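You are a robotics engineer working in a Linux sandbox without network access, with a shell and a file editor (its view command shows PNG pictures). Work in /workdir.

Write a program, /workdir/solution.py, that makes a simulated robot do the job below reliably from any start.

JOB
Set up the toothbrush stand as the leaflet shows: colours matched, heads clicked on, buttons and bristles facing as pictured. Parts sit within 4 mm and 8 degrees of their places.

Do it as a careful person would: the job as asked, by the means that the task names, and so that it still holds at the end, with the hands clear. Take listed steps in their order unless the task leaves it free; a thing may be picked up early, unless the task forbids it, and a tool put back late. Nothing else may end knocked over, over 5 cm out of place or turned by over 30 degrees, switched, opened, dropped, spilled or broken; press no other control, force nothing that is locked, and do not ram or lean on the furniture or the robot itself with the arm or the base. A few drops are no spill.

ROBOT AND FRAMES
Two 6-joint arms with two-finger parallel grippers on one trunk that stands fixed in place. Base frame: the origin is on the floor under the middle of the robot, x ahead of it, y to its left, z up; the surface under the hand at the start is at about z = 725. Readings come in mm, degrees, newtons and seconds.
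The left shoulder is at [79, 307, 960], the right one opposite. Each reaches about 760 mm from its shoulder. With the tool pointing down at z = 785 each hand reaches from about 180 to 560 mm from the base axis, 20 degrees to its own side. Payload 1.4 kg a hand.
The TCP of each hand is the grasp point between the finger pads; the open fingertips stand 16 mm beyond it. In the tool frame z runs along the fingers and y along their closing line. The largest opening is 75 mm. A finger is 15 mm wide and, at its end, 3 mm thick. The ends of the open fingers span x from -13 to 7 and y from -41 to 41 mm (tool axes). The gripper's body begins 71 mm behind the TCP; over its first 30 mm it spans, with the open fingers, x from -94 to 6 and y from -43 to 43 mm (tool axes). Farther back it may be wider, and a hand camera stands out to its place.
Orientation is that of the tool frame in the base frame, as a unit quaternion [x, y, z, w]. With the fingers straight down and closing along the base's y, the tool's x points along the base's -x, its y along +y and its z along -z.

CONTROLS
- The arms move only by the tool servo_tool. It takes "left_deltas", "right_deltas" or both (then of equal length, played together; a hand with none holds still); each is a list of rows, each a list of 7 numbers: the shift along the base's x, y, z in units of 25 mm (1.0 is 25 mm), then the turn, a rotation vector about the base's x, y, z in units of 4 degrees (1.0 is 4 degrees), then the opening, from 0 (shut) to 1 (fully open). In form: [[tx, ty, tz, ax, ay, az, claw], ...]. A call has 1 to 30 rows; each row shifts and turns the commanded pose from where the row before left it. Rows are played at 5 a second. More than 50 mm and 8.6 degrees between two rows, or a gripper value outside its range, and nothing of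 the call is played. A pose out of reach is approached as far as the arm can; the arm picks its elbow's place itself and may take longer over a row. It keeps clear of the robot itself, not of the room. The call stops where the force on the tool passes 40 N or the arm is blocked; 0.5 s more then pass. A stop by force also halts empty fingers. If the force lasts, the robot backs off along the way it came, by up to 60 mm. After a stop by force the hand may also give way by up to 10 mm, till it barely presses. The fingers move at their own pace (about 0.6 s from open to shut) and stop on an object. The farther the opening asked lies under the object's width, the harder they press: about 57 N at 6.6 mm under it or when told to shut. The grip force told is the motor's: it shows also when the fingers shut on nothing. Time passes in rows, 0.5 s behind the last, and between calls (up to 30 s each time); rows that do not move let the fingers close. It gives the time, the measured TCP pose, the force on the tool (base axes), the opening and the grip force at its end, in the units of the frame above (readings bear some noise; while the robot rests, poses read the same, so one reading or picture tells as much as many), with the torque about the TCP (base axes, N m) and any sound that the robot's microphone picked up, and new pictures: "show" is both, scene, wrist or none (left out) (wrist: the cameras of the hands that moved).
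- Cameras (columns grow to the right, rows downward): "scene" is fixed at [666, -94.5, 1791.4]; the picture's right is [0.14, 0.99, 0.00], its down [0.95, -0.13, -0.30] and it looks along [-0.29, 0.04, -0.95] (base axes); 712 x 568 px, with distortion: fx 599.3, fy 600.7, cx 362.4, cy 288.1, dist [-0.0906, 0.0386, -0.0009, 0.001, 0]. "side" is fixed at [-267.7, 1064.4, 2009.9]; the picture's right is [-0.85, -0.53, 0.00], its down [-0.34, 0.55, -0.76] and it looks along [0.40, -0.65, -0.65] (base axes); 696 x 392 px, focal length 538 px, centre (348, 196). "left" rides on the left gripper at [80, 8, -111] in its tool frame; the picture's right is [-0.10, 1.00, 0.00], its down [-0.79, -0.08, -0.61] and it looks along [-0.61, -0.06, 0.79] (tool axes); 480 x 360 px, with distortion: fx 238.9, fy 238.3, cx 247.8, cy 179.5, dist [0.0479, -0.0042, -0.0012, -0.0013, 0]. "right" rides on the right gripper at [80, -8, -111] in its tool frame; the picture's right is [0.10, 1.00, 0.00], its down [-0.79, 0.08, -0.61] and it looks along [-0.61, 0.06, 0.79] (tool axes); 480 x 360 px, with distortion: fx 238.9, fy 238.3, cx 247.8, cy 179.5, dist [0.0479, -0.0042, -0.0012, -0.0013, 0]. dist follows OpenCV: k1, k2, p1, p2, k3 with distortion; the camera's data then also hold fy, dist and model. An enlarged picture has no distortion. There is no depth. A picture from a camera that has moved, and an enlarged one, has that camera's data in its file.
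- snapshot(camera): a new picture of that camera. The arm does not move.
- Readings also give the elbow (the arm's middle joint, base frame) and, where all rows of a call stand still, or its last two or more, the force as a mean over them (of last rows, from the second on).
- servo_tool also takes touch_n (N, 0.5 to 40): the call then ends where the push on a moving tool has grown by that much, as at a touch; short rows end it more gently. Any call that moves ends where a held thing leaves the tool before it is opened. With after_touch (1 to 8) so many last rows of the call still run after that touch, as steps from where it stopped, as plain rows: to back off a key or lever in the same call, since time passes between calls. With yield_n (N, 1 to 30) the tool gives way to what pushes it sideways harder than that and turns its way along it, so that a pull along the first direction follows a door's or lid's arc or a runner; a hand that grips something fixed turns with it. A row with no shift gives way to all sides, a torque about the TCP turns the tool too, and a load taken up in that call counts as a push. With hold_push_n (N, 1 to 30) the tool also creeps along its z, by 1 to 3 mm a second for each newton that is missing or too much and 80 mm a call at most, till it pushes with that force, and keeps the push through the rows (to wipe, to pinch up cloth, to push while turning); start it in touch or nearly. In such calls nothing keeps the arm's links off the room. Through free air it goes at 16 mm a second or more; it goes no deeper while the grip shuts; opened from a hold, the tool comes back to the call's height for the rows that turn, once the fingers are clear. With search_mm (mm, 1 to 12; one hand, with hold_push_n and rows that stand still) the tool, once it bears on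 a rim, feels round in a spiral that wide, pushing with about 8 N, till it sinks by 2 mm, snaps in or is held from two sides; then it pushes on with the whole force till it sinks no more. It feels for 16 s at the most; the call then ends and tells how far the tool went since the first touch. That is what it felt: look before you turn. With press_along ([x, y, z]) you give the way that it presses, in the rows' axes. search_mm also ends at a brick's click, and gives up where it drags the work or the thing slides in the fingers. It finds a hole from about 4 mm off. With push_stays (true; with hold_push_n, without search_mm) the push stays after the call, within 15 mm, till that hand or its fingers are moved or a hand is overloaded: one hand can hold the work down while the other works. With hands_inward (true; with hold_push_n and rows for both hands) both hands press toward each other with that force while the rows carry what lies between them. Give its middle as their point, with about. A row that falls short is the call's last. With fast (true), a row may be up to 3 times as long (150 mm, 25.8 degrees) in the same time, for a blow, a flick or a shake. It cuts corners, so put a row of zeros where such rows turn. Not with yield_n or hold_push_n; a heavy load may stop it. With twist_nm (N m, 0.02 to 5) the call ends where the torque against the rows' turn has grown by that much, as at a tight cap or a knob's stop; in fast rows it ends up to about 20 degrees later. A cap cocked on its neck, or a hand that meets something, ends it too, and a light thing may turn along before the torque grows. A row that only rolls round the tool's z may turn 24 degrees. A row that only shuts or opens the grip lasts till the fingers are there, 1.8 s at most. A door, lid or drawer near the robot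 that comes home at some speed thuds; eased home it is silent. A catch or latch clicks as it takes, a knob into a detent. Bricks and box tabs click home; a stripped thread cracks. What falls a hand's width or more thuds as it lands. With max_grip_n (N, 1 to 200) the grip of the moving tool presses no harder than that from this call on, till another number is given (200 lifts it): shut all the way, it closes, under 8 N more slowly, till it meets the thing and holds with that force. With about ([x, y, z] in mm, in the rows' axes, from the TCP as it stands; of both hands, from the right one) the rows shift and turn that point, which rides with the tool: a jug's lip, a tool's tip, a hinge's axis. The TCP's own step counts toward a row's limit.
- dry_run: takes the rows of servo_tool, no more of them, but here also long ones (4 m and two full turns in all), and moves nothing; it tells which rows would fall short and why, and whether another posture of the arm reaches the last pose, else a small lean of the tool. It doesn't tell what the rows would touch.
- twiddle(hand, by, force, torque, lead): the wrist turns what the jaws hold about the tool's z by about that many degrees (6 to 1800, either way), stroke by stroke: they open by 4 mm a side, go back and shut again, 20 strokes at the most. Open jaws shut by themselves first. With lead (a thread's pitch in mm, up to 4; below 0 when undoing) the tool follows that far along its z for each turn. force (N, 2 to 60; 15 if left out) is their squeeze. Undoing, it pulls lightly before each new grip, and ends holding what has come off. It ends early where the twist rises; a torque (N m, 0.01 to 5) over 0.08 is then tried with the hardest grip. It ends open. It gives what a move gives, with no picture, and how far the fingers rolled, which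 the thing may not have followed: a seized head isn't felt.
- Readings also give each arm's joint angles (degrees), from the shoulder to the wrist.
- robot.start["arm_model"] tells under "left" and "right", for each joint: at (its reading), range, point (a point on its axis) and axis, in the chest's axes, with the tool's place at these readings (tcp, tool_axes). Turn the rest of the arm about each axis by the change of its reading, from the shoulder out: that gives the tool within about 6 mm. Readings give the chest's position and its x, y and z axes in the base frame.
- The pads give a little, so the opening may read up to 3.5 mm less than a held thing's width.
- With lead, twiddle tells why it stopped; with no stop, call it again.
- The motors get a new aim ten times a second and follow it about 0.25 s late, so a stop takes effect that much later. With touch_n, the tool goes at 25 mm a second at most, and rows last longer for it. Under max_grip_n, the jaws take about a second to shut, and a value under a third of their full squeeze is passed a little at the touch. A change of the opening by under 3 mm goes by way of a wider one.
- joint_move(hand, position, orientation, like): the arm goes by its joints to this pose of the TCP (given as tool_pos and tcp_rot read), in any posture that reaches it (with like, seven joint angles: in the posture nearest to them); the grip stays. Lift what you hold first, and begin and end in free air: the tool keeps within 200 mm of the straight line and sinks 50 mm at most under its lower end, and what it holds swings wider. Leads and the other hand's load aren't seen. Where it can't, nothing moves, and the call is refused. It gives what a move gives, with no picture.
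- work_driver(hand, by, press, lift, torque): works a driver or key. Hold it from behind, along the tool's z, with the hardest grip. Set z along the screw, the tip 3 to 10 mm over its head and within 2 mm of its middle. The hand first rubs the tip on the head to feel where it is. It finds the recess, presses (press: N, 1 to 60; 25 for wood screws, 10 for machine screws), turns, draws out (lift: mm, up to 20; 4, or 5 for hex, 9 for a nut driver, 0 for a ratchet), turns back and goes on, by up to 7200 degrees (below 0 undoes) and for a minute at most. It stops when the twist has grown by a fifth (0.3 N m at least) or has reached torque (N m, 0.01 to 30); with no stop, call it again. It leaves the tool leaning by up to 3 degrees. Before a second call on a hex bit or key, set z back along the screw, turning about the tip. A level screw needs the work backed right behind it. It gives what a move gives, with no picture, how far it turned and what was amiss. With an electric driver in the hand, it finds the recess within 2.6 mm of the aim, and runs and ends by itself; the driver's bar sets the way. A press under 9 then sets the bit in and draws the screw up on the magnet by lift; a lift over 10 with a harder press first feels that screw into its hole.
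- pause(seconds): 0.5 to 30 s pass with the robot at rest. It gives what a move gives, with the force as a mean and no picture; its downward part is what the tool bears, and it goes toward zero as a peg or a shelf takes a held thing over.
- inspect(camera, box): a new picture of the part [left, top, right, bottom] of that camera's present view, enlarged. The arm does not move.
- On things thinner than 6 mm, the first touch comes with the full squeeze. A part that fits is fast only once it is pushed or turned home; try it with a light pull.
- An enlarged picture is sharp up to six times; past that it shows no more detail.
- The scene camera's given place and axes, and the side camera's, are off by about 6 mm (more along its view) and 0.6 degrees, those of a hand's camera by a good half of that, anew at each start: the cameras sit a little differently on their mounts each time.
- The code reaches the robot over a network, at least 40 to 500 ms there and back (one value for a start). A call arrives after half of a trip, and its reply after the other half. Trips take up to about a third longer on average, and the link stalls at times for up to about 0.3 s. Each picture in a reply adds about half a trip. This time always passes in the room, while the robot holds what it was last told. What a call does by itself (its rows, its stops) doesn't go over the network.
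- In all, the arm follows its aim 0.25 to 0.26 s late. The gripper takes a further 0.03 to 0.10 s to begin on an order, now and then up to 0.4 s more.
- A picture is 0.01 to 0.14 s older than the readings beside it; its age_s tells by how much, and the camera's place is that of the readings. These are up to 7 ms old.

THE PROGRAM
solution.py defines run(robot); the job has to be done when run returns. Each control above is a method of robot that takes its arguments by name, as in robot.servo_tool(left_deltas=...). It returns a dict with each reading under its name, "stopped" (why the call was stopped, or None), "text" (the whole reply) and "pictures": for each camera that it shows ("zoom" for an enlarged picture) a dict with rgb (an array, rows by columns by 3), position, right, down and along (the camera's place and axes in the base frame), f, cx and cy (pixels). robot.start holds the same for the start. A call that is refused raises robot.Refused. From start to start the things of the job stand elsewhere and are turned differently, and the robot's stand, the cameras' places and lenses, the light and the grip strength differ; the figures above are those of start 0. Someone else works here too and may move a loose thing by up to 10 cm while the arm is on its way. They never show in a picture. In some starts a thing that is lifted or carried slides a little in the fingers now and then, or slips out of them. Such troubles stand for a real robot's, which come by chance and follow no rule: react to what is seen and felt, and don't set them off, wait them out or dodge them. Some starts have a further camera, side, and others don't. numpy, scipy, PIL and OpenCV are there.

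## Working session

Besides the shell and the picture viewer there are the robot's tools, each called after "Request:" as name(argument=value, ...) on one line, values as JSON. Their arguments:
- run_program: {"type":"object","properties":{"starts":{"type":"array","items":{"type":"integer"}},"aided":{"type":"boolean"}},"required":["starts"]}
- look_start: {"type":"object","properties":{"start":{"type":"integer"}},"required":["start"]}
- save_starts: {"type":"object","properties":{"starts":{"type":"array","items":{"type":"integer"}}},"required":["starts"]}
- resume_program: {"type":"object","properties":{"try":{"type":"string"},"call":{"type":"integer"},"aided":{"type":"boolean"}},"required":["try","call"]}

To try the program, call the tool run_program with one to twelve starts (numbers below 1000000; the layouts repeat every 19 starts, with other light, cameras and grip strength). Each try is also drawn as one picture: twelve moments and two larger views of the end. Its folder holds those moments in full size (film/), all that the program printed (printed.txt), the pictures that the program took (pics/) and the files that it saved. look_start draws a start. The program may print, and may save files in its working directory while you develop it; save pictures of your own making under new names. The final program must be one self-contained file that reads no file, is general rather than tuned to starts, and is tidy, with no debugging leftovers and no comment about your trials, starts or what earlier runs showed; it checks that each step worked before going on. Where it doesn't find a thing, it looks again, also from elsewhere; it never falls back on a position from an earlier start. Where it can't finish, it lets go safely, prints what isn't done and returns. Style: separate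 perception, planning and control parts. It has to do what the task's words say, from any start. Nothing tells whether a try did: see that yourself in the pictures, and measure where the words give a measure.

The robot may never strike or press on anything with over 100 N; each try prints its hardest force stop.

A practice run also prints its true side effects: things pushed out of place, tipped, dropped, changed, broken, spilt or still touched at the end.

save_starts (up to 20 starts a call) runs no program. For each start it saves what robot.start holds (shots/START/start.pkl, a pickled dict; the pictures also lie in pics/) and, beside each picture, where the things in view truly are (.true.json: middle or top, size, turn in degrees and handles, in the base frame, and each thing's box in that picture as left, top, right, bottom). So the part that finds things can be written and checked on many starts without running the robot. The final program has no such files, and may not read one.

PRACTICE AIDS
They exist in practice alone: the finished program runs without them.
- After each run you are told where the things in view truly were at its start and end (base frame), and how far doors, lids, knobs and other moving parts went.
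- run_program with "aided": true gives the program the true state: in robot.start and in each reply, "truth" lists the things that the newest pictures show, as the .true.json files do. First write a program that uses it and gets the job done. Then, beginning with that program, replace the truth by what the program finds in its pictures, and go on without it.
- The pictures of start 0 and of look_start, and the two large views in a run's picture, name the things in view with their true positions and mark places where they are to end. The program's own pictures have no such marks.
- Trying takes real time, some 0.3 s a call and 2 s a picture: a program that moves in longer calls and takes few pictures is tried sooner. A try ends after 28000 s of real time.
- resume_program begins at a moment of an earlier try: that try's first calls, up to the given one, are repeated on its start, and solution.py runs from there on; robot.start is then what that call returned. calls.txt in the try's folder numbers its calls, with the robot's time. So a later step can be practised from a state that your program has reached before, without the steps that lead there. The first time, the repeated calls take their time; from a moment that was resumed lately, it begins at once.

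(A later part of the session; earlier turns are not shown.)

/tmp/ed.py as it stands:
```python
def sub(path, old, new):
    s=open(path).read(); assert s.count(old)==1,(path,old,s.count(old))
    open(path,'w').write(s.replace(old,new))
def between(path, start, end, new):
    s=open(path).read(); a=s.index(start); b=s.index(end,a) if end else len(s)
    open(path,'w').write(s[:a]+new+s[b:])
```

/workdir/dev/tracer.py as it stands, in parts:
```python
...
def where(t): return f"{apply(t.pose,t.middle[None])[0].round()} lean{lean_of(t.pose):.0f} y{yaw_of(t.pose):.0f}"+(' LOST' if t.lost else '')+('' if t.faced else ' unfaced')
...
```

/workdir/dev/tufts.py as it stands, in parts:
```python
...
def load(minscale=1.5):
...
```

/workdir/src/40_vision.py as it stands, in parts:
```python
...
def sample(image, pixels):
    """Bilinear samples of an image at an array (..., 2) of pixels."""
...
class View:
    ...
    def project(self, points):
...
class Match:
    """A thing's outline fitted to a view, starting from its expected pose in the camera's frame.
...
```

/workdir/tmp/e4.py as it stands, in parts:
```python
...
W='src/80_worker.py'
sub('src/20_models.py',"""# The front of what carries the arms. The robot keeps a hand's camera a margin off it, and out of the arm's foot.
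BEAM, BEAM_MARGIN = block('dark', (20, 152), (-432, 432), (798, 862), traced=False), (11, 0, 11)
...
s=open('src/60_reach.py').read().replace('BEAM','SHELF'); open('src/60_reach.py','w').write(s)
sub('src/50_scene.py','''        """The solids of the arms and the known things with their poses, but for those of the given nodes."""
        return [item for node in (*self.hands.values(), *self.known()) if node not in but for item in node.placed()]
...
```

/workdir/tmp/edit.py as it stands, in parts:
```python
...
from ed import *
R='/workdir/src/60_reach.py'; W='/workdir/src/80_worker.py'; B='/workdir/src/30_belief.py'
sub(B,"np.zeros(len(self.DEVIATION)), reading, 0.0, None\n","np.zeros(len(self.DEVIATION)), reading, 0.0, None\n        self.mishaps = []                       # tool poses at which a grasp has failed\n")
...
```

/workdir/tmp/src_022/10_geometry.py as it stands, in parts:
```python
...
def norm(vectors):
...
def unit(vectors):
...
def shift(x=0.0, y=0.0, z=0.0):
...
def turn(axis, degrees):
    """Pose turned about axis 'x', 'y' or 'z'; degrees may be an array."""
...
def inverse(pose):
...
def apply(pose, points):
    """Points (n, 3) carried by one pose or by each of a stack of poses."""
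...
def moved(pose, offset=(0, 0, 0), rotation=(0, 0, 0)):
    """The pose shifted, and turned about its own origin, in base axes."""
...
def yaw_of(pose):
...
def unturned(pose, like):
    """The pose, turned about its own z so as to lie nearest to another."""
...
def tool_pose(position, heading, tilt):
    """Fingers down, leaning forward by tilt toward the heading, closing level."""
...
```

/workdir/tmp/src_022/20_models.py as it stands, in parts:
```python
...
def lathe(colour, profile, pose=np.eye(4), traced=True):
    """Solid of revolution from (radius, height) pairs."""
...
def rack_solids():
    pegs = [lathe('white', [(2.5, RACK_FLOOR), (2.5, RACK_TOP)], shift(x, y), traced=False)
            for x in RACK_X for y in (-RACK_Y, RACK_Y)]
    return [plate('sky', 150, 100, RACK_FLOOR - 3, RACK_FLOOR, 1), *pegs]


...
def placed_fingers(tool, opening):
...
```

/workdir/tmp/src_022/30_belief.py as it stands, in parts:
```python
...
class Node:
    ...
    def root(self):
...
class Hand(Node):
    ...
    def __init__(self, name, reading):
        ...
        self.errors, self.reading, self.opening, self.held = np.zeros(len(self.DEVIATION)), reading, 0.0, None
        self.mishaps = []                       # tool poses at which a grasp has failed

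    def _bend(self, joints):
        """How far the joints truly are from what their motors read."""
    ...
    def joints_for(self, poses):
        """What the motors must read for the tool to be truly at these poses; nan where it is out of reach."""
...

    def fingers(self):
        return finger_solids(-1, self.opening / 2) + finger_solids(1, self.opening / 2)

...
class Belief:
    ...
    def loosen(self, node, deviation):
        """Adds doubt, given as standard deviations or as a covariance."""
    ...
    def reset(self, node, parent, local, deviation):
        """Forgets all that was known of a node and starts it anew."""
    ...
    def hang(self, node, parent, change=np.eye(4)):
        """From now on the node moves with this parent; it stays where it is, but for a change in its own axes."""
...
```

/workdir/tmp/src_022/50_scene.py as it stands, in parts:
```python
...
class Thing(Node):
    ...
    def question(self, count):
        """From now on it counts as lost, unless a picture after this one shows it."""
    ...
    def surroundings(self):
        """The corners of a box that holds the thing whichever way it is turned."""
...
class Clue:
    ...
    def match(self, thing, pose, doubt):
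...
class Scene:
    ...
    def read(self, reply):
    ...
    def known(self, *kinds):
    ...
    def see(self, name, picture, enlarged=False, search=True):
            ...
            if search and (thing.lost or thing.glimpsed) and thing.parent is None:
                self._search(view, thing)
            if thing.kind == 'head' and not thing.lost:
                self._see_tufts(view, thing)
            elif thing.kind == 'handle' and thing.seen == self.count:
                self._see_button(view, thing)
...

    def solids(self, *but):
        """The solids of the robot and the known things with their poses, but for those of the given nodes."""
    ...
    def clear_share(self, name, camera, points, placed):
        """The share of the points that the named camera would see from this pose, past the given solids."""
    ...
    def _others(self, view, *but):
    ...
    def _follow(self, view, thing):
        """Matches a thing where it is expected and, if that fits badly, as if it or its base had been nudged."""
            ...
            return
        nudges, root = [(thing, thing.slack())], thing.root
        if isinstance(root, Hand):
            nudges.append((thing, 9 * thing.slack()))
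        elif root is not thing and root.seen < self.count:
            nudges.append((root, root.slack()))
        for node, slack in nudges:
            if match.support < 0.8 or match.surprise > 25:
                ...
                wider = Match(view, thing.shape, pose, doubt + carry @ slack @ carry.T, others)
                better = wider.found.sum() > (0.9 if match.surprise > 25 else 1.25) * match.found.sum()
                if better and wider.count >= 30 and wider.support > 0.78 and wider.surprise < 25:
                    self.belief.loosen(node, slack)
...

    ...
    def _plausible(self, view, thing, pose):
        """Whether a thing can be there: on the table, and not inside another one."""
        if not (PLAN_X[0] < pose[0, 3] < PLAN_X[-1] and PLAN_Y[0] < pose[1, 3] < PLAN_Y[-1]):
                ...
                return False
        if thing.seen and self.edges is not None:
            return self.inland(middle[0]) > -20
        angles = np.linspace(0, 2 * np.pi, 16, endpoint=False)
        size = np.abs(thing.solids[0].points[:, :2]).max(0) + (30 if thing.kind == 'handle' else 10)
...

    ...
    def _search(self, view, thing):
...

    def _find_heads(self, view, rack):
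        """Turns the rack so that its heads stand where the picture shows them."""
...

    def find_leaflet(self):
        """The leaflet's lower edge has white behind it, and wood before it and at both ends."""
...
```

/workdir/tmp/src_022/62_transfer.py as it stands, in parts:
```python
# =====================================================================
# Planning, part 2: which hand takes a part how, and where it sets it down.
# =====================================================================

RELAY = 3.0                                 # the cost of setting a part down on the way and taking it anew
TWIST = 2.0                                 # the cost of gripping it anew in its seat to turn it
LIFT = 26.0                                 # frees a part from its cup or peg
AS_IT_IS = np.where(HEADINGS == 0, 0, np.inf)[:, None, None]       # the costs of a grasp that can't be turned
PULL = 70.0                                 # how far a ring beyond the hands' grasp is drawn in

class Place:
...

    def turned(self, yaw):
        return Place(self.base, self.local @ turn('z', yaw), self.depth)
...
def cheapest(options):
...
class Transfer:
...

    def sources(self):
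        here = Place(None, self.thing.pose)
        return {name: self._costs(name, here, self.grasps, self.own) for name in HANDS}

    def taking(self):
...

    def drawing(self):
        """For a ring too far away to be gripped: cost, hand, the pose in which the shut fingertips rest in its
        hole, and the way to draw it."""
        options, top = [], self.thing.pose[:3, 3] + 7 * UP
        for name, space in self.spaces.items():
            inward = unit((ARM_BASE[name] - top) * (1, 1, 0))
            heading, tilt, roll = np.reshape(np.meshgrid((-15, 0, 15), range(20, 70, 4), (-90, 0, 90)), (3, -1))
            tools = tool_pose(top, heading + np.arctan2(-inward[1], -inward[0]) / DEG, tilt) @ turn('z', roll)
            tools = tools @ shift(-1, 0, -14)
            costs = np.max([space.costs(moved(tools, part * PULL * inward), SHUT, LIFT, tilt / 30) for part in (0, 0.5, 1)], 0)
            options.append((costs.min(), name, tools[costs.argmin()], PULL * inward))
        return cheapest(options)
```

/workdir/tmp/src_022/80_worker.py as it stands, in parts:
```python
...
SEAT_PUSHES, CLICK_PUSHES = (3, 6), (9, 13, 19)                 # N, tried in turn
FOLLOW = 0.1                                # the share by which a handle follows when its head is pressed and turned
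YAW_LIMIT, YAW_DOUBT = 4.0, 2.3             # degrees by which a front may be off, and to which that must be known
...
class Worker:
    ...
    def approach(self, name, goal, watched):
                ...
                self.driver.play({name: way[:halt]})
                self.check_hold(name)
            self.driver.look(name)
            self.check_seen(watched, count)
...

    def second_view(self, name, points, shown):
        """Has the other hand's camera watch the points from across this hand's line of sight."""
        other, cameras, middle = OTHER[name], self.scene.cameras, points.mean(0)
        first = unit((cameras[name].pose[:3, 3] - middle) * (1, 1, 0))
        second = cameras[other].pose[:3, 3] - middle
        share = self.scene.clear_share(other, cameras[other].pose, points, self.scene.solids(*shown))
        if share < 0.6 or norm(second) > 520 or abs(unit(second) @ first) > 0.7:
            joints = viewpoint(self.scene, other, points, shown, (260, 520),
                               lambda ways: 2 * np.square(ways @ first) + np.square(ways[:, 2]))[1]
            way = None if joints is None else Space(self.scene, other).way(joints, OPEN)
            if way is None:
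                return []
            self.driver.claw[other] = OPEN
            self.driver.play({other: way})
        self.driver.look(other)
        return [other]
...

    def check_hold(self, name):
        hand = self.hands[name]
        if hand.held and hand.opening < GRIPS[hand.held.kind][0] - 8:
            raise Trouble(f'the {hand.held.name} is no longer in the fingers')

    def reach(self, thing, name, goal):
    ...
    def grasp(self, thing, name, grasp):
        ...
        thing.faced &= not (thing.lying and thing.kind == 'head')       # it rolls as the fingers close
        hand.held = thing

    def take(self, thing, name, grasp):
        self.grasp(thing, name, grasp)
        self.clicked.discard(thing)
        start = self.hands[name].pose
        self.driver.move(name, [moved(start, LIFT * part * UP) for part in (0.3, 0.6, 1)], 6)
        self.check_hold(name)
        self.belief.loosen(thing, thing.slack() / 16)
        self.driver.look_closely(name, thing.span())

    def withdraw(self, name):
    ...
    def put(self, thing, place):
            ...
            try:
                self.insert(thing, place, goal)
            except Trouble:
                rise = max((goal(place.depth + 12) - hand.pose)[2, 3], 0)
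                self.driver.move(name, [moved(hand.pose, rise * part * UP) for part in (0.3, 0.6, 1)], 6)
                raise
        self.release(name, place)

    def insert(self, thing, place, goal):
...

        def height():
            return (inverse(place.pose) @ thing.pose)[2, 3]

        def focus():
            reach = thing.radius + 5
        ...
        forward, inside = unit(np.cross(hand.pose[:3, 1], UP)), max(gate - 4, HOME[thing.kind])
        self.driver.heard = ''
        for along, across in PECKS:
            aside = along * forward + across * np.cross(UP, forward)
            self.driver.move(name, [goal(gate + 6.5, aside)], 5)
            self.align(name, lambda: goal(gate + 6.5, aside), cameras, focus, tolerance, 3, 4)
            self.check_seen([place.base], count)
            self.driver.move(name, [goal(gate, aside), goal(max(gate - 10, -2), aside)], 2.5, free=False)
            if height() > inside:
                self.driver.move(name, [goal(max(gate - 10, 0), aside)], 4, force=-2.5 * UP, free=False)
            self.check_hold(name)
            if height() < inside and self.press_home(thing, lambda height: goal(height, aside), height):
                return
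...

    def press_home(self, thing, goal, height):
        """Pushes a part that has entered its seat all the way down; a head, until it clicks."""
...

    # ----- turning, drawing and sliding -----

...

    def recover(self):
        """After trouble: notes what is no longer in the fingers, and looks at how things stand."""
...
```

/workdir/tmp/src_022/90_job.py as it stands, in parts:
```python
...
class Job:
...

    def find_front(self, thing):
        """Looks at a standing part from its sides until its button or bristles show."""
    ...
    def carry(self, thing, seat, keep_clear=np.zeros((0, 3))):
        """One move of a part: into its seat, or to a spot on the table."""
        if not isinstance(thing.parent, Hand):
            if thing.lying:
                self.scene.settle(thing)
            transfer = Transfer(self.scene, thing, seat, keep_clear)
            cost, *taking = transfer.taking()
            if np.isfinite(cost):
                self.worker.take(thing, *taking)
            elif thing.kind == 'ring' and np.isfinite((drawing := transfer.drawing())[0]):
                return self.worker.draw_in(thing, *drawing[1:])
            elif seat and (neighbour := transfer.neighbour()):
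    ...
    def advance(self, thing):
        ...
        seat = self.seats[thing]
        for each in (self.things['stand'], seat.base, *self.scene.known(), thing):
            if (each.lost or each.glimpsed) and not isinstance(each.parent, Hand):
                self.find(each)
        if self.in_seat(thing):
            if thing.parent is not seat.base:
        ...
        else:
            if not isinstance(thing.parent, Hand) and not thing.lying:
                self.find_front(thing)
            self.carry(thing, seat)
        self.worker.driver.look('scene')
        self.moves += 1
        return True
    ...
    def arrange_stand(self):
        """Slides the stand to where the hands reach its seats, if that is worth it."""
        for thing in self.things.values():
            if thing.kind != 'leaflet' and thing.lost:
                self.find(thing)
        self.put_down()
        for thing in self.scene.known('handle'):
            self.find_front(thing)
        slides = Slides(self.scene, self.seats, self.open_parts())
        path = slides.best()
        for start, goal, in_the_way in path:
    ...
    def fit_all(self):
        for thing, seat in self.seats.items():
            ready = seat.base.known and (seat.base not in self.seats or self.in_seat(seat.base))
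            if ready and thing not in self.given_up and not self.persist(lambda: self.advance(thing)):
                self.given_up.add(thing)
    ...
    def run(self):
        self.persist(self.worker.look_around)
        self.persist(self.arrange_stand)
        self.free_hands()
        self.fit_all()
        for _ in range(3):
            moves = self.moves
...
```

```bash
cd /workdir; cat tmp/e13.py; cd tmp; SRC=/workdir/tmp/src_022 python e15.py; python e15.py; sed -n '/^\[34[5-9] /,/^\[36[0-9] /p' ../runs/022_start123/log.txt | cut -c1-220 | head -30; ls ../runs/016_start100 ../runs/016_start100/pics | head -30; head -c 1500 ../runs/016_start100/calls.txt
```

```text
import sys; sys.path.insert(0,'/workdir/dev')
from harness import *
def picture(run,n):
    r=Replay('/workdir/runs/'+run)
    for i in range(n):
        name,k,q=pickle.load(r.f)
    for p in q['pictures'].values(): p['rgb']=cv2.imdecode(p['rgb'],1)
    return q
if __name__=='__main__':
    j=pickle.load(open('/workdir/runs/022_start118/state_307.pkl','rb')); sc=j.scene; th=j.things['first head']
    pic=picture('022_start118',308)['pictures']['zoom']
    v=View(pic,sc.cameras['left'],sc.wood['left']); pose=inverse(v.camera.pose)@th.pose; others=sc._others(v,th)
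    print(np.sqrt(np.diag(sc.belief.doubt(th,v.camera))))
    im=v.rgb.astype('u1').copy()
    for s,p in others+[(s,pose) for s in th.solids]:
        poly=v.silhouette(s,p)
        if poly is not None: cv2.polylines(im,[poly.round().astype(np.int32)],True,{'white':(255,0,0),'dark':(0,255,0)}.get(s.colour,(0,0,255)),1)
    print(len(Outline(v,th.shape,pose,[])),len(Outline(v,th.shape,pose,others)))
    Image.fromarray(im).resize((960,720)).save('/workdir/tmp/v.png')
[0.46 1.47 1.47 0.04 0.01 0.04] 175 175
0 32 24 0.75 0.1 [-0.12 -0.14  0.24] [0.12 0.11 0.05] 39 True 0.82354766
1 31 24 0.77 0.1 [-0.11 -0.51  0.51] [0.45 0.2  0.18] 38 False 0.8221622
9 35 29 0.83 0.8 [-0.35  4.55 -1.4 ] [14.75  0.03 -2.45] 41 False 0.97860634
[0.46 1.47 1.47 0.04 0.01 0.04] 175 175
0 32 24 0.75 0.1 [-0.12 -0.14  0.24] [0.12 0.11 0.05] 39 True 0.82354766
1 31 24 0.77 0.1 [-0.11 -0.51  0.51] [0.45 0.2  0.18] 38 False 0.8221622
9 94 8 0.09 51.3 [  1.45 -33.17  43.56] [62.7  -5.97 -1.75] 121 True 0.275732
[345 710s]       see right z fihead:214/0.99/0 sehead:149/0.99/1 rack:22/1.00/1 stan:11/0.91/2 -
[345 710s]     aligned [0.1 0.5 0.9] [-0.3 -0.2 -0. ] 
[346 713s]   gripped first head w 12.4 in hand [0.1 0.  0.6]
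[348 715s]       see right z sehead:172/0.87/1 fihead:108/0.96/1 rack:23/1.00/2 stan:13/1.00/3 -
[348 715s]   lifted hd90 t30 at[ 0. -2. 23.] plan hd90 t30 at[-0. -3. 24.] {'centre': [517.0, -197.0, 793.0], 'yaw': -109.0, 'tilt': 0, 'foot_top_z': [758.0, 829.0]}
[348 715s]   set 0.2 ('green handle', 'hd54 t30 at[475.  30. 890.]', 0) 0s
[352 729s]       see right  stan:269/0.98/3 grhand:93/0.98/1 puhand:87/1.00/1 orhand:80/0.97/0 beak:63/1.00/0 disp:54/0.83/3 hold:71/0.99/2 fihead:36/0.92/1w grring:23/0.96/0 puring:19/0.79/0 - orring:8/0.88/0 -
[352 729s] TROUBLE in way : a pose is out of the right arm's reach
[352 729s] Trouble: a pose is out of the right arm's reach.
[354 732s]       see scene  stan:210/0.99/3 rack:120/1.00/0 disp:82/0.98/0 puhand:54/0.94/0 orhand:51/0.92/1 grhand:47/1.00/0 thhead:43/0.84/0 sehead:42/0.76/0 hold:24/0.96/0 puring:8/1.00/0 -
[354 732s]   set 6.7 (None, 'hd31 t15 at[419. -90. 750.]', -60) 2s
[356 738s]       see right  stan:217/0.95/1 grhand:64/1.00/0 beak:44/1.00/1 hold:62/0.98/2 fihead:57/0.79/1 rack:15/1.00/1 -
[358 742s]       see right  stan:96/0.99/0 rack:30/1.00/2 hold:58/0.97/1 fihead:51/0.80/0
[359 742s]       see right z stan:118/0.88/3 fihead:94/0.61/0w
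[360 746s]     move rel [ 0.1 -0.8 20.5] rot [-0.2  0.1 -0.2] sd [1.6 1.6 1.4] 11.8 push -0.0 F [0.0, 0.1, -0.1] 
../runs/016_start100:
calls.txt
film
film.png
pics
printed.txt
solution.py

../runs/016_start100/pics:
000_left.json
000_left.png
000_right.json
000_right.png
000_scene.json
000_scene.png
000_side.json
000_side.png
003_left.json
003_left.png
004_right.json
004_right.png
006_left.json
006_left.png
007_right.json
007_right.png
010_left.json
010_left.png
011_right.json
011_right.png
014_scene.json
1 5.3 s servo_tool
2 5.5 s snapshot
3 6.9 s snapshot
4 10.1 s servo_tool
5 10.2 s snapshot
6 11.1 s snapshot
7 13.4 s servo_tool
8 13.5 s snapshot
9 14.6 s snapshot
10 17.6 s servo_tool
11 17.8 s snapshot
12 18.8 s snapshot
13 55.1 s servo_tool
14 57.4 s servo_tool
15 57.5 s snapshot
16 59.7 s servo_tool
17 59.8 s snapshot
18 60.6 s inspect
19 63.0 s servo_tool
20 63.2 s inspect
21 65.4 s servo_tool
22 65.5 s inspect
23 67.1 s servo_tool
24 67.2 s inspect
25 68.9 s servo_tool
26 69.0 s inspect
27 71.2 s servo_tool
28 73.5 s servo_tool
29 73.6 s inspect
30 81.4 s servo_tool
31 81.6 s snapshot
32 84.1 s servo_tool
33 84.3 s snapshot
34 84.8 s inspect
35 86.9 s servo_tool
36 88.5 s servo_tool
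37 89.6 s servo_tool
38 90.6 s servo_tool
39 92.9 s servo_tool
40 93.1 s snapshot
41 93.7 s inspect
42 97.2 s snapshot
43 127.1 s servo_tool
44 127.2 s snapshot
45 131.2 s servo_tool
46 131.3 s snapshot
47 132.6 s inspect
48 135.0 s servo_tool
49 135.2 s inspect
50 137.5 s servo_tool
51 137.7 s inspect
52 139.2 s servo_tool
53 139.4 s inspect
54 141.1 s servo_tool
55 143.2 s servo_tool
56 143.4 s inspect
57 152.1 s servo_tool
58 152.2 s snapshot
59 155.4 s servo_tool
60 155.5 s snapshot
61 156.7 s inspect
62 159.2 s servo_tool
63 161.2 s servo_tool
64 162.5 s servo_tool
65 163.5 s servo_tool
66 165.6 s servo_tool
67 165.7 s snapshot
68 166.6 s inspect
69 176.3 s servo_tool
70 176.4 s snapshot
71 178.4 s servo_tool
72 178.5 s snapshot
73 179.1 s inspect
74 181.4 s servo_tool
75 181.5 s inspe
```

```bash
cd /workdir; cat > tmp/edit1.py <<'EOF'
import sys; sys.path.insert(0,'/workdir/dev')
from ed import *
M,B,SC,R,T,W,J=[f'/workdir/src/{n}.py' for n in ('20_models','30_belief','50_scene','60_reach','62_transfer','80_worker','90_job')]
sub(M,"""    pegs = [lathe('white', [(2.5, RACK_FLOOR), (2.5, RACK_TOP)], shift(x, y), traced=False)
            for x in RACK_X for y in (-RACK_Y, RACK_Y)]""","""    pegs = [lathe('white', [(radius, RACK_FLOOR), (radius, RACK_TOP)], shift(x, y), traced=False)
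            for x in RACK_X for y, radius in ((-RACK_Y, 3.7), (RACK_Y, 2.5))]""")
sub(B,"""        self.mishaps = []                       # tool poses at which a grasp has failed
""","""        self.mishaps = []                       # tool poses at which a grasp has failed
        self.gripped, self.insecure = 0.0, False        # the opening on the held thing; whether that has slipped
""")
sub(B,"""    def fingers(self):
""","""    def slipped(self, tolerance=0.06):
        return abs(self.opening - self.gripped) > tolerance * self.gripped

    def fingers(self):
""")
# scene
sub(SC,"""                self._search(view, thing)
            if thing.kind == 'head'""","""                self._search(view, thing)
            elif hand and thing is hand.held and thing.lost:
                self._search_hand(view, thing)
            if thing.kind == 'head'""")
sub(SC,"""        nudges, root = [(thing, thing.slack())], thing.root
        if isinstance(root, Hand):
            nudges.append((thing, 9 * thing.slack()))
        elif root is not thing and root.seen < self.count:
            nudges.append((root, root.slack()))
        for node, slack in nudges:""","""        nudges, root = [(thing, thing.slack(), 0)], thing.root
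        if isinstance(root, Hand):
            nudges.append((thing, 9 * thing.slack(), 8))
        elif root is not thing and root.seen < self.count:
            nudges.append((root, root.slack(), 0))
        for node, slack, margin in nudges:""")
sub(SC,"""(0.9 if match.surprise > 25 else 1.25) * match.found.sum()
""","""(0.9 if match.surprise > 25 else 1.25) * match.found.sum() + margin
""")
sub(SC,"""        if thing.seen and self.edges is not None:
            return self.inland(middle[0]) > -20
""","""        if thing.kind == 'holder' and not self.things['leaflet'].known:
            above = np.vstack([(x, 0, 60) + CORNERS * (8, 8, 25) for x in HOLDER_X])
            pixels = view.project(apply(inverse(view.camera.pose) @ pose, above))
            if sum(sample(view.share[colour], pixels) for colour in COLOURS).mean() < 0.2:
                return False
        if thing.seen and self.edges is not None:
            return self.inland(middle[0]) > -20
""")
sub(SC,'''        """Whether a thing can be there: on the table, and not inside another one."""''',
'''        """Whether a thing can be there: on the table, and not inside another one. At first only its handles tell
        the holder from the leaflet."""''')
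sub(SC,"""    def _find_heads(self, view, rack):""",'''    def _search_hand(self, view, thing):
        """Tries a held thing at every place along its axis to which it may have slid."""
        pose, others = inverse(view.camera.pose) @ thing.pose, self._others(view, thing)
        doubt, grip = self.belief.doubt(thing, view.camera) + thing.slack(), inverse(thing.local)[2, 3]
        matches = {slid: Match(view, thing.shape, pose @ shift(z=slid), doubt, others)
                   for slid in np.arange(grip - thing.box[1, 2] - 15, grip + 10, 7)}
        slid = max(matches, key=lambda slid: matches[slid].length)
        if matches[slid].count >= 30 and matches[slid].support > 0.78:
            self.belief.hang(thing, thing.parent, shift(z=slid))
            self.belief.loosen(thing, thing.slack())
            self._follow(view, thing)

    def _find_heads(self, view, rack):''')
sub(SC,"""    def find_leaflet(self):""",'''    def pale_behind(self, point, ways):
        """Whether a point, seen from each of these directions, has the leaflet or the room behind it."""
        behind, leaflet = point - ways * (point[2] - TABLE_Z) / ways[:, 2:].clip(0.05, None), self.things['leaflet']
        x, y, _ = apply(inverse(leaflet.pose), behind).T
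        return (self.inland(behind) < 0) | (leaflet.known & (np.abs(x) < 230) & (y > -20))

    def find_leaflet(self):''')
# transfer
sub(T,"""    def sources(self):
        here = Place(None, self.thing.pose)
        return {name: self._costs(name, here, self.grasps, self.own) for name in HANDS}
""",'''    def sources(self, pose=None):
        """The costs of the grasps where the part is, or at another pose. The fingers must close on nothing else."""
        here, (width, opening, *_) = Place(None, self.thing.pose if pose is None else pose), GRIPS[self.thing.kind]
        tools = (here.pose @ self.grasps).reshape(-1, 4, 4)
        fingers = [item for gap in (width, (width + opening) / 2) for item in placed_fingers(tools, gap) if item[0].traced]
        gaps = clearance(self.spaces['left'].points, fingers, -np.inf).reshape(self.own.shape)
        return {name: self._costs(name, here, self.grasps, np.where(gaps > 3, self.own, np.inf)) for name in HANDS}
''')
between(T,"    def drawing(self):",None,'''    def drawing(self):
        """For a ring that can't be gripped where it is: cost, hand, the pose in which the shut fingertips rest in
        its hole, and the way to draw it."""
        pose, options = self.thing.pose, [(np.inf, None, None, None)]
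        heading, tilt, roll = np.reshape(np.meshgrid(HEADINGS, range(0, 70, 5), (-90, 0, 90)), (3, -1))
        tools = tool_pose(pose[:3, 3] + 7 * UP, heading, tilt) @ turn('z', roll) @ shift(-1, 0, -14)
        here = {name: space.costs(tools, SHUT, LIFT, np.abs(tilt - 25) / 30) for name, space in self.spaces.items()}
        for way in np.vstack([length * turn('z', HEADINGS[::3])[:, :3, 0] for length in PULLS]):
            path = moved(pose, 3 * UP + np.linspace(0, 1, 9)[:, None] * way)
            gaps = distances(self.spaces['left'].points, self.thing.solids[0], path)
            if gaps.min() < min(gaps[0], 2.5) - 0.5 or self.scene.inland(path[-1, :3, 3]) < 20:
                continue
            onward = min(costs.min() for costs in self.sources(moved(pose, way)).values()) + norm(way) / 100
            for name, costs in here.items():
                for part in (0.5, 1):
                    costs = costs + self.spaces[name].costs(moved(tools, part * way), SHUT, LIFT, costs * 0) / 2
                options.append((costs.min() + onward, name, tools[costs.argmin()], way))
        return cheapest(options)


''')
sub(T,"PULL = 70.0                                 # how far a ring beyond the hands' grasp is drawn in",
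      "PULLS = (30.0, 70.0)                        # how far a ring that can't be gripped may be drawn")
sub(T,"costs * 0) / 2","np.where(\n                        np.isfinite(costs), 0, np.inf)) / 2")
# worker
sub(W,"""    def second_view(self, name, points, shown):
        \"\"\"Has the other hand's camera watch the points from across this hand's line of sight.\"\"\"
        other, cameras, middle = OTHER[name], self.scene.cameras, points.mean(0)
        first = unit((cameras[name].pose[:3, 3] - middle) * (1, 1, 0))
        second = cameras[other].pose[:3, 3] - middle
        share = self.scene.clear_share(other, cameras[other].pose, points, self.scene.solids(*shown))
        if share < 0.6 or norm(second) > 520 or abs(unit(second) @ first) > 0.7:
            joints = viewpoint(self.scene, other, points, shown, (260, 520),
                               lambda ways: 2 * np.square(ways @ first) + np.square(ways[:, 2]))[1]
""","""    def second_view(self, name, points, shown):
        \"\"\"Has the other hand's camera watch the points from across this hand's line of sight; a head, if it can be,
        against the table.\"\"\"
        other, cameras, middle = OTHER[name], self.scene.cameras, points.mean(0)
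        first = unit((cameras[name].pose[:3, 3] - middle) * (1, 1, 0))
        second = cameras[other].pose[:3, 3] - middle

        def pale(ways):
            return self.scene.pale_behind(middle, ways) * (shown[0].kind == 'head')

        share = self.scene.clear_share(other, cameras[other].pose, points, self.scene.solids(*shown))
        if share < 0.6 or norm(second) > 520 or abs(unit(second) @ first) > 0.7 or pale(unit(second)[None])[0]:
            joints = viewpoint(self.scene, other, points, shown, (260, 520),
                               lambda ways: 2 * np.square(ways @ first) + np.square(ways[:, 2]) + 0.9 * pale(ways))[1]
""")
sub(W,"""    def check_hold(self, name):
        hand = self.hands[name]
        if hand.held and hand.opening < GRIPS[hand.held.kind][0] - 8:
            raise Trouble(f'the {hand.held.name} is no longer in the fingers')
""","""    def check_hold(self, name, *tolerance):
        hand = self.hands[name]
        if hand.held and hand.slipped(*tolerance):
            raise Trouble(f'the {hand.held.name} has slipped')
        hand.gripped = hand.opening
""")
sub(W,"        hand.held = thing\n","        hand.held, hand.gripped, hand.insecure = thing, hand.opening, False\n")
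sub(W,"""            try:
                self.insert(thing, place, goal)
            except Trouble:
                rise = max((goal(place.depth + 12) - hand.pose)[2, 3], 0)
                self.driver.move(name, [moved(hand.pose, rise * part * UP) for part in (0.3, 0.6, 1)], 6)
                raise
""","""            self.driver.heard = ''
            try:
                self.insert(thing, place, goal)
            except Trouble:
                if not self.has_clicked(thing):
                    rise = max((goal(place.depth + 12) - hand.pose)[2, 3], 0)
                    self.driver.move(name, [moved(hand.pose, rise * part * UP) for part in (0.3, 0.6, 1)], 6)
                    raise
""")
sub(W,"""        self.driver.heard = ''
        for along, across in PECKS:""","""        for along, across in PECKS:""")
sub(W,"self.check_seen([place.base], count)","self.check_seen([place.base, thing], count)")
sub(W,"""            self.check_hold(name)
            if height() < inside and""","""            self.check_hold(name, PRESSED)
            if (height() < inside or self.has_clicked(thing)) and""")
sub(W,"""            self.belief.loosen(thing, thing.slack() / 16)
        raise Trouble""","""            self.belief.loosen(thing, thing.slack() / 4)
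        raise Trouble""")
between(W,"    def press_home(self","    # ----- turning, drawing",'''    def has_clicked(self, thing):
        if thing.kind == 'head' and 'snap' in self.driver.heard:
            self.clicked.add(thing)
        return thing in self.clicked

    def press_home(self, thing, goal, height):
        """Pushes a part that has entered its seat all the way down; a head, until it clicks."""
        name, head = thing.parent.name, thing.kind == 'head'

        def home():
            return self.has_clicked(thing) if head else height() < HOME[thing.kind]

        if height() > HOME[thing.kind]:
            self.driver.move(name, [goal(0 if head else -2)], 4, free=False)
        for push in CLICK_PUSHES if head else SEAT_PUSHES:
            if not home():
                with contextlib.suppress(Trouble):
                    self.driver.move(name, [goal(0)], 4, force=-push * UP, free=False)
        self.check_hold(name, PRESSED)
        return home()

''')
sub(W,"""        self.grasp(thing, name, grasp)
        try:
            if head and thing not in self.clicked:
                self.driver.heard, home = '', unturned(seat.pose, thing.pose) @ inverse(thing.local)
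                self.press_home(thing, lambda height: moved(home, height * UP),
                                lambda: (inverse(seat.pose) @ thing.pose)[2, 3])
""","""        self.grasp(thing, name, grasp)
        try:
            if head and thing not in self.clicked:
                self.driver.heard, home = '', unturned(seat.pose, thing.pose) @ inverse(thing.local)
                was_home = seat.height_of(thing) < HOME['head']
                if self.press_home(thing, seat, lambda height: moved(home, height * UP)) or was_home:
                    self.clicked.add(thing)
""")
s=open(W).read()
s=s.replace("""        def height():
            return (inverse(place.pose) @ thing.pose)[2, 3]

""","")
s=s.replace("self.press_home(thing, lambda height: goal(height, aside), height):","self.press_home(thing, place, lambda height: goal(height, aside)):")
s=s.replace("def press_home(self, thing, goal, height):","def press_home(self, thing, place, goal):")
s=s.replace("height()","place.height_of(thing)")
s=s.replace("""            if (place.height_of(thing) < inside or self.has_clicked(thing)) and self.press_home(thing, place, lambda height: goal(height, aside)):
""","""            entered = place.height_of(thing) < inside or self.has_clicked(thing)
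            if entered and self.press_home(thing, place, lambda height: goal(height, aside)):
""")
open(W,'w').write(s)
sub(T,"""    def turned(self, yaw):""","""    def height_of(self, thing):
        return (inverse(self.pose) @ thing.pose)[2, 3]

    def turned(self, yaw):""")
sub(W,"""FOLLOW = 0.1 ""","""PRESSED = 0.3                               # the share by which the opening may change while a part is pressed
EMPTY = 2.5                                 # fingers that shut farther than this hold nothing
FOLLOW = 0.1 """)
between(W,"    def recover(self):",None,'''    def look_at_slipped(self, name):
        """Looks for a part that has slipped in the fingers. Until it is seen, it is taken to hang as low as it can."""
        hand = self.hands[name]
        thing, hand.gripped, hand.insecure = hand.held, hand.opening, True
        if not thing.lying:
            self.belief.hang(thing, hand, shift(z=min(inverse(thing.local)[2, 3] - thing.box[1, 2] - 10, 0)))
        thing.faced = thing.kind not in FRONTS
        thing.question(self.scene.count)
        self.driver.look(name)
        self.driver.look_closely(name, thing.surroundings())

    def recover(self):
        """After trouble: notes what has slipped in the fingers or out of them, and looks at how things stand."""
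        for name, hand in self.hands.items():
            if hand.held and self.driver.grip(name, SHUT) < EMPTY:
                self.belief.reset(hand.held, None, shift(*hand.pose[:2, 3], TABLE_Z), np.zeros(6))
                hand.held.known, hand.held = False, None
            elif hand.held and (hand.slipped() or hand.held.lost):
                self.look_at_slipped(name)
        self.driver.look('scene')


''')
# job
sub(J,"""        transfer = Transfer(self.scene, thing, seat, keep_clear)
        cost, place = transfer.setting()""","""        transfer = Transfer(self.scene, thing, None if thing.parent.insecure else seat, keep_clear)
        cost, place = transfer.setting()""")
sub(J,"""    def find_front(self, thing):""",'''    def refresh(self, *needed):
        """Finds the needed things, and all that have gone missing."""
        for thing in (*needed, *self.scene.known()):
            if (thing.lost or thing.glimpsed) and not isinstance(thing.parent, Hand):
                self.find(thing)

    def find_front(self, thing):''')
sub(J,"""        for each in (self.things['stand'], seat.base, *self.scene.known(), thing):
            if (each.lost or each.glimpsed) and not isinstance(each.parent, Hand):
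                self.find(each)
""","""        self.refresh(self.things['stand'], seat.base, thing)
""")
sub(J,"""        else:
            if not isinstance(thing.parent, Hand) and not thing.lying:
                self.find_front(thing)
            self.carry(thing, seat)
""","""        else:
            if not isinstance(thing.parent, Hand):
                for kind in UNDER.get(thing.kind, ()):
                    if not self.in_seat(part := self.things[f'{seat.base.label} {kind}']):
                        return self.advance(part) or True
                if not thing.lying:
                    self.find_front(thing)
            self.carry(thing, seat)
""")
sub(J,"""# =====================================================================


class Job:""","""# =====================================================================

UNDER = {'ring': ('handle',), 'head': ('handle', 'ring')}       # the parts that must be in their seats first


class Job:""")
sub(J,"""        for thing in self.things.values():
            if thing.kind != 'leaflet' and thing.lost:
                self.find(thing)
        self.put_down()""","""        self.refresh(self.things['stand'])
        self.put_down()""")
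sub(J,"""            ready = seat.base.known and (seat.base not in self.seats or self.in_seat(seat.base))
            if ready and thing not in""","""            if seat.base.known and thing not in""")
sub(J,"""        self.persist(self.arrange_stand)
        self.free_hands()
        self.fit_all()
""","""        for thing in self.things.values():
            if thing.kind != 'leaflet' and thing.lost:
                self.persist(lambda: self.find(thing))
        self.persist(self.arrange_stand)
        self.free_hands()
        self.fit_all()
        self.given_up.clear()
""")
EOF
python tmp/edit1.py && tail -c 300 src/90_job.py | cat -A | tail -5; sed -n '/def insert/,/def has_clicked/p' src/80_worker.py; sed -n '/def drawing/,$p' src/62_transfer.py; cat dev/twisttest.py | head -40; grep -n "press_home\|PULL\b" dev/*.py tmp/e12.py
```

```text
        print(f'Not done: {left}.' if left else 'The stand is set up.')$
$
$
def run(robot):$
    Job(robot).run()$
    def insert(self, thing, place, goal):
        """Lowers the held thing into its seat. Where it bears on the rim, it is lifted and tried again beside."""
        name, (gate, tolerance) = thing.parent.name, FITS[thing.kind]
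        hand, count, cameras = self.hands[name], self.scene.count, [name]

        def focus():
            reach = thing.radius + 5
            seat = apply(place.pose, np.array([(x, y, -12) for x in (-reach, reach) for y in (-reach, reach)]))
            return np.vstack([thing.span(high=30), seat])

        if thing.kind in FRONTS:
            self.driver.look_closely(name, thing.span())
        if thing.kind in ('ring', 'head', 'beaker'):
            points = np.vstack([apply(place.pose, np.outer((-20, -10, 0, 8, 16), UP)), thing.pose[:3, 3]])
            cameras = self.second_view(name, points, [thing, place.base]) + cameras
        if gate < place.depth - 1:
            self.driver.move(name, [goal(place.depth + 8)], 6)
            self.align(name, lambda: goal(place.depth + 8), cameras, focus, 2 * tolerance, 4, 3)
        forward, inside = unit(np.cross(hand.pose[:3, 1], UP)), max(gate - 4, HOME[thing.kind])
        for along, across in PECKS:
            aside = along * forward + across * np.cross(UP, forward)
            self.driver.move(name, [goal(gate + 6.5, aside)], 5)
            self.align(name, lambda: goal(gate + 6.5, aside), cameras, focus, tolerance, 3, 4)
            self.check_seen([place.base, thing], count)
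            self.driver.move(name, [goal(gate, aside), goal(max(gate - 10, -2), aside)], 2.5, free=False)
            if place.height_of(thing) > inside:
                self.driver.move(name, [goal(max(gate - 10, 0), aside)], 4, force=-2.5 * UP, free=False)
            self.check_hold(name, PRESSED)
            entered = place.height_of(thing) < inside or self.has_clicked(thing)
            if entered and self.press_home(thing, place, lambda height: goal(height, aside)):
                return
            self.relax(name)
            self.driver.move(name, [moved(hand.pose, (gate + 6.5 - place.height_of(thing)) * UP)], 5, free=False)
            self.belief.loosen(thing, thing.slack() / 4)
        raise Trouble(f'the {thing.name} does not go into its seat')

    def has_clicked(self, thing):
    def drawing(self):
        """For a ring that can't be gripped where it is: cost, hand, the pose in which the shut fingertips rest in
        its hole, and the way to draw it."""
        pose, options = self.thing.pose, [(np.inf, None, None, None)]
        heading, tilt, roll = np.reshape(np.meshgrid(HEADINGS, range(0, 70, 5), (-90, 0, 90)), (3, -1))
        tools = tool_pose(pose[:3, 3] + 7 * UP, heading, tilt) @ turn('z', roll) @ shift(-1, 0, -14)
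        here = {name: space.costs(tools, SHUT, LIFT, np.abs(tilt - 25) / 30) for name, space in self.spaces.items()}
        for way in np.vstack([length * turn('z', HEADINGS[::3])[:, :3, 0] for length in PULLS]):
            path = moved(pose, 3 * UP + np.linspace(0, 1, 9)[:, None] * way)
            gaps = distances(self.spaces['left'].points, self.thing.solids[0], path)
            if gaps.min() < min(gaps[0], 2.5) - 0.5 or self.scene.inland(path[-1, :3, 3]) < 20:
                continue
            onward = min(costs.min() for costs in self.sources(moved(pose, way)).values()) + norm(way) / 100
            for name, costs in here.items():
                for part in (0.5, 1):
                    costs = costs + self.spaces[name].costs(moved(tools, part * way), SHUT, LIFT, np.where(
                        np.isfinite(costs), 0, np.inf)) / 2
                options.append((costs.min() + onward, name, tools[costs.argmin()], way))
        return cheapest(options)


"Development: heads put on at a wrong yaw, and then turned."
from tracer import *
def run(robot):
    robot=begin(robot); install(); G.cap=1700
    try:
        j=S.Job(robot); w=j.worker
        j.persist(w.look_around); j.persist(j.arrange_stand); j.free_hands()
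        for H in ('green handle','orange handle','purple handle'): j.persist(lambda:j.advance(j.things[H]))
        for H,h,yaw in (('green handle','first head',-80),('orange handle','second head',150)):
            H,h=j.things[H],j.things[h]; seat=j.seats[h]
            def truth(tag):
                w.driver.look('scene'); a,b=true_of(H),true_of(h); log('RESULT',tag,'handle',a and a['yaw'],'head',b,'belief',round(yaw_of(H.pose)),round(yaw_of(h.pose)),h in w.clicked,'stand',true_of(j.things['stand']))
            h.faced=h.faced and yaw<0
            j.persist(lambda:j.carry(h,seat.turned(yaw))); truth('set')
            j.persist(lambda:j.advance(h)); truth('done')
    except Exception: log(traceback.format_exc()); print(traceback.format_exc())
    log('END')
```

```bash
cd /workdir; python - <<'EOF'
import sys; sys.path.insert(0,'/workdir/dev')
from ed import *
J='/workdir/src/90_job.py'
sub(J,"""        for thing in (*needed, *self.scene.known()):
            if (thing.lost or thing.glimpsed) and not isinstance(thing.parent, Hand):
""","""        for thing in self.things.values():
            if (thing.known or thing in needed) and (thing.lost or thing.glimpsed) and not isinstance(thing.parent, Hand):
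""")
EOF
cat > tmp/e16.py <<'EOF'
import pickle,re,glob,sys,numpy as np
for d in sorted(glob.glob('/workdir/runs/02[0-2]_*')+glob.glob('/workdir/runs/01[789]_*')):
    try: f=open(d+'/calls.pkl','rb')
    except: continue
    calls=[]
    while True:
        try: n,k,r=pickle.load(f)
        except Exception: break
        calls.append((n,k,{a:r.get(a) for a in ('left_width','right_width')}))
    for l in open(d+'/log.txt'):
        m=re.match(r'\[(\d+) \d+s\]   gripped (.*) w ([\d.]+)',l)
        if not m: continue
        n=int(m[1]); k=calls[n][1]; hand='left' if 'left_deltas' in k else 'right'; w0=float(m[3]); ws=[]
        for name,k,r in calls[n+1:]:
            if name!='servo_tool': continue
            if hand+'_deltas' in k and k[hand+'_deltas'][-1][6]>0: break
            ws.append(r[hand+'_width'])
        ws=np.array(ws)
        if len(ws) and np.abs(ws/w0-1).max()>0.03 and m[2]!='stand': print(d[-12:],n,m[2],w0,ws.tolist())
EOF
python tmp/e16.py | cut -c1-230
```

```text
017_start101 332 first head 12.1 [12.0, 11.7, 11.7, 11.7, 11.7, 11.7, 11.7, 11.7, 11.7, 11.7, 11.7, 11.7, 11.7, 11.7]
017_start104 701 second head 12.6 [12.6, 12.6, 12.6, 12.6, 12.6, 12.6, 12.6, 12.6, 12.6, 12.6, 12.6, 12.6, 12.6, 12.6, 12.6, 12.6, 12.6, 12.6, 12.6, 12.6, 12.6, 12.6, 12.6, 12.6, 12.6, 12.6, 12.6, 12.6, 12.6, 11.5, 11.5, 11.5, 11.
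018_start108 842 dispenser 26.1 [26.1, 26.1, 26.1, 0.0, 0.0]
018_start109 143 purple handle 23.1 [23.1, 21.8, 21.8, 21.8, 21.8, 21.8, 21.8, 21.8]
018_start110 426 second head 12.3 [12.3, 12.3, 12.3, 12.3, 12.3, 12.2, 12.2, 12.2, 11.8, 11.8]
020_start107 210 second head 12.0 [12.0, 11.9, 11.9, 11.9, 11.9, 11.9, 11.9, 11.6, 11.6, 11.6, 11.6, 11.6]
020_start108 258 second head 12.6 [12.6, 12.6, 12.6, 0.1, 0.1, 0.1, 0.1, 0.1, 0.1, 0.1, 0.1, 0.1, 0.1, 0.1, 0.1, 0.1, 0.1, 0.1, 0.1, 0.1, 0.1, 0.1, 0.1, 0.1, 0.1, 0.1, 0.1, 0.1, 0.1, 0.1, 0.1, 0.1, 0.1, 0.1]
020_start108 283 second head 12.5 [12.1, 12.0, 12.0, 12.0, 12.0, 12.0, 12.0]
022_start115 52 green handle 21.7 [21.7, 21.0, 20.9, 20.9, 3.0, 3.0, 3.0, 3.0]
022_start120 416 dispenser 25.5 [25.5, 0.0, 0.0, 0.0, 0.0, 0.0, 0.0, 0.0, 0.0, 0.0, 0.0, 0.0, 0.0, 0.0, 0.0, 0.0, 0.0, 0.0, 0.0, 0.0, 0.0, 0.0, 0.0]
022_start130 318 first head 12.8 [12.8, 12.8, 10.6, 10.6, 10.6, 10.6, 10.6, 10.6, 10.6, 10.6, 10.6, 10.6, 10.6, 10.6, 10.6, 10.6, 10.6, 10.6, 10.6, 10.6, 10.6, 10.6, 10.6, 10.6, 10.6, 10.6, 10.6, 10.6, 10.6, 10.6, 10.6, 10.6, 10.6
022_start130 642 green handle 23.7 [22.5, 22.3, 22.3, 22.3, 22.3, 22.3, 22.3, 22.3, 22.3, 22.2, 22.2, 22.2, 22.2, 22.2, 22.2, 22.2, 22.2, 22.2, 22.2, 22.2, 22.2, 22.2, 22.2]
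```

```bash
cd /workdir/tmp; cat > e17.py <<'EOF'
from e13 import *
import time
j=pickle.load(open('/workdir/runs/022_start120/state_257.pkl','rb')); sc=j.scene
for t in sc.things.values():
    if t.kind=='ring': print(t.name,t.pose[:3,3],t.parent and t.parent.name,t.lost)
rack=sc.things['rack']; rack.solids=rack_solids()
for th in sc.known('ring'):
    if th.parent is not None: continue
    t0=time.time(); T=Transfer(sc,th,j.seats[th]); print(th.name,(inverse(rack.pose)@th.pose)[:3,3],{k:v.min() for k,v in T.sources().items()},time.time()-t0)
    print(T.taking()[:2],time.time()-t0)
    d=T.drawing(); print(d[0],d[1],d[2],d[3],time.time()-t0)
EOF
python e17.py; sed -n '/^\[25[0-9] /p' ../runs/022_start120/log.txt | grep -v see | cut -c1-200
```

```text
green ring [440.71 -39.22 859.16] green handle False
orange ring [450.81 -93.07 859.48] orange handle False
purple ring [ 201.84 -304.56  725.01] None False
purple ring [-12.36 -63.9   -0.22] {'left': np.float64(inf), 'right': np.float64(inf)} 0.8606901168823242
(np.float64(inf), 'left') 1.3084800243377686
inf None None None 2.876460075378418
[251 545s] TROUBLE in approach : the work has moved
[251 545s] Trouble: the work has moved.
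[253 545s]    way right 49 6.9s
[257 570s] LOOK AT purple ring [-0.14  0.08  0.99] [ 202. -305.  729.] lean0 y1 sd 4.6 {'centre': [214.0, -302.0, 729.0], 'yaw': 84.0, 'tilt': 0, 'foot_top_z': [725.0, 733.0]}
[257 570s] FOUND purple ring [ 202. -305.  729.] lean0 y1 {'centre': [214.0, -302.0, 729.0], 'yaw': 84.0, 'tilt': 0, 'foot_top_z': [725.0, 733.0]}
[257 570s] PLAN purple ring inf left hd1 t-90 at[ 217. -304.  733.] 1s 
[257 570s] DRAW inf left [[-1.0, 0.03, -0.01, 202.99], [0.03, 0.94, -0.34, -299.81], [-0.0, -0.34, -0.94, 745.17]]
[257 570s] Trouble: the hands can't bring the purple ring to its place.
[258 570s] PLAN purple ring inf left hd1 t-90 at[ 217. -304.  733.] 1s 
[258 570s] DRAW inf left [[-1.0, 0.03, -0.01, 202.98], [0.03, 0.94, -0.34, -299.82], [-0.0, -0.34, -0.94, 745.17]]
[258 570s] Trouble: the hands can't bring the purple ring to its place.
[259 570s] PLAN purple ring inf left hd1 t-90 at[ 217. -304.  733.] 1s 
[259 570s] DRAW inf left [[-1.0, 0.03, -0.01, 202.97], [0.03, 0.94, -0.34, -299.83], [-0.0, -0.34, -0.94, 745.17]]
[259 570s] Trouble: the hands can't bring the purple ring to its place.
```

```bash
cd /workdir/tmp; cat > e18.py <<'EOF'
from e13 import *
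j=pickle.load(open('/workdir/runs/022_start120/state_257.pkl','rb')); sc=j.scene
rack=sc.things['rack']; rack.solids=rack_solids(); th=sc.things['purple ring']; T=Transfer(sc,th,j.seats[th]); pose=th.pose
for t in sc.known(): print(t.name,t.pose[:3,3].round(),round(yaw_of(t.pose)))
print('inland',sc.inland(pose[:3,3]))
heading, tilt, roll = np.reshape(np.meshgrid(HEADINGS, range(0, 70, 5), (-90, 0, 90)), (3, -1))
tools = tool_pose(pose[:3, 3] + 7 * UP, heading, tilt) @ turn('z', roll) @ shift(-1, 0, -14)
sp=T.spaces['right']; c=sp.costs(tools,SHUT,LIFT,np.abs(tilt-25)/30); print(np.isfinite(c).sum(),[(heading[i],tilt[i],roll[i],round(c[i],1)) for i in np.argsort(c)[:5]])
jn=sp.hand.joints_for(tools); ok=np.isfinite(strain(jn)); print(ok.sum()); g=sp.gaps(jn[ok],SHUT); o=np.argsort(-g)[:8]; print([(heading[ok][i],tilt[ok][i],roll[ok][i],round(g[i],1)) for i in o])
for way in np.vstack([length * turn('z', HEADINGS[::3])[:, :3, 0] for length in PULLS]):
    path = moved(pose, 3 * UP + np.linspace(0, 1, 9)[:, None] * way)
    gaps = distances(T.spaces['left'].points, th.solids[0], path)
    print(way.round(),gaps.min().round(1),gaps[0].round(1),sc.inland(path[-1,:3,3]).round(),{k:round(v.min(),1) for k,v in T.sources(moved(pose,way)).items()})
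EOF
python e18.py
```

```text
stand [ 462. -155.  725.] -79
rack [ 260. -333.  725.] -105
holder [341. 199. 726.] 56
beaker [ 506. -420.  725.] 3
green handle [440. -39. 738.] -79
orange handle [451. -93. 737.] -79
purple handle [ 461. -148.  737.] -79
dispenser [486. 224. 725.] 7
green ring [441. -39. 859.] 31
orange ring [451. -93. 859.] -39
purple ring [ 202. -305.  725.] 1
first head [ 301. -292.  733.] -107
second head [ 288. -341.  733.] -105
third head [ 274. -389.  733.] -106
leaflet [580.  10. 725.] -84
inland 16.835500681223806
57 [(np.int64(200), np.int64(25), np.int64(90), np.float64(1.0)), (np.int64(170), np.int64(20), np.int64(90), np.float64(1.0)), (np.int64(180), np.int64(20), np.int64(90), np.float64(1.0)), (np.int64(190), np.int64(20), np.int64(90), np.float64(1.1)), (np.int64(160), np.int64(15), np.int64(90), np.float64(1.1))]
823
[(np.int64(160), np.int64(5), np.int64(90), np.float64(7.8)), (np.int64(170), np.int64(5), np.int64(90), np.float64(7.8)), (np.int64(180), np.int64(5), np.int64(90), np.float64(7.8)), (np.int64(180), np.int64(5), np.int64(-90), np.float64(7.8)), (np.int64(160), np.int64(10), np.int64(90), np.float64(7.6)), (np.int64(170), np.int64(10), np.int64(90), np.float64(7.6)), (np.int64(180), np.int64(10), np.int64(90), np.float64(7.6)), (np.int64(170), np.int64(15), np.int64(90), np.float64(7.5))]
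[30.  0.  0.] -2.8 5.7 47.0 {'left': np.float64(inf), 'right': np.float64(inf)}
[26. 15.  0.] -2.8 5.7 43.0 {'left': np.float64(inf), 'right': np.float64(inf)}
[15. 26.  0.] -1.1 5.7 32.0 {'left': np.float64(inf), 'right': np.float64(inf)}
[ 0. 30.  0.] 5.7 5.7 17.0 {'left': np.float64(1.2), 'right': np.float64(1.5)}
[-15.  26.   0.] 5.7 5.7 2.0 {'left': np.float64(2.8), 'right': np.float64(4.0)}
[-26.  15.   0.] 5.7 5.7 -9.0 {'left': np.float64(inf), 'right': np.float64(inf)}
[-30.   0.   0.] 5.7 5.7 -13.0 {'left': np.float64(inf), 'right': np.float64(inf)}
[-26. -15.   0.] 5.7 5.7 -9.0 {'left': np.float64(inf), 'right': np.float64(inf)}
[-15. -26.   0.] 5.7 5.7 2.0 {'left': np.float64(inf), 'right': np.float64(inf)}
[ -0. -30.   0.] -1.3 5.7 17.0 {'left': np.float64(inf), 'right': np.float64(inf)}
[ 15. -26.   0.] -2.8 5.7 32.0 {'left': np.float64(inf), 'right': np.float64(inf)}
[ 26. -15.   0.] -2.8 5.7 43.0 {'left': np.float64(inf), 'right': np.float64(inf)}
[70.  0.  0.] -2.8 5.7 87.0 {'left': np.float64(inf), 'right': np.float64(inf)}
[61. 35.  0.] -2.8 5.7 77.0 {'left': np.float64(inf), 'right': np.float64(inf)}
[35. 61.  0.] -3.8 5.7 52.0 {'left': np.float64(1.2), 'right': np.float64(1.2)}
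[ 0. 70.  0.] 5.7 5.7 17.0 {'left': np.float64(1.0), 'right': np.float64(1.3)}
[-35.  61.   0.] 5.7 5.7 -18.0 {'left': np.float64(4.5), 'right': np.float64(inf)}
[-61.  35.   0.] 5.7 5.7 -44.0 {'left': np.float64(inf), 'right': np.float64(inf)}
[-70.   0.   0.] 5.7 5.7 -53.0 {'left': np.float64(inf), 'right': np.float64(inf)}
[-61. -35.   0.] 5.7 5.7 -44.0 {'left': np.float64(inf), 'right': np.float64(inf)}
[-35. -61.   0.] 5.7 5.7 -18.0 {'left': np.float64(inf), 'right': np.float64(inf)}
[ -0. -70.   0.] -3.1 5.7 17.0 {'left': np.float64(inf), 'right': np.float64(inf)}
[ 35. -61.   0.] -2.8 5.7 52.0 {'left': np.float64(inf), 'right': np.float64(inf)}
[ 61. -35.   0.] -2.8 5.7 77.0 {'left': np.float64(inf), 'right': np.float64(inf)}
```

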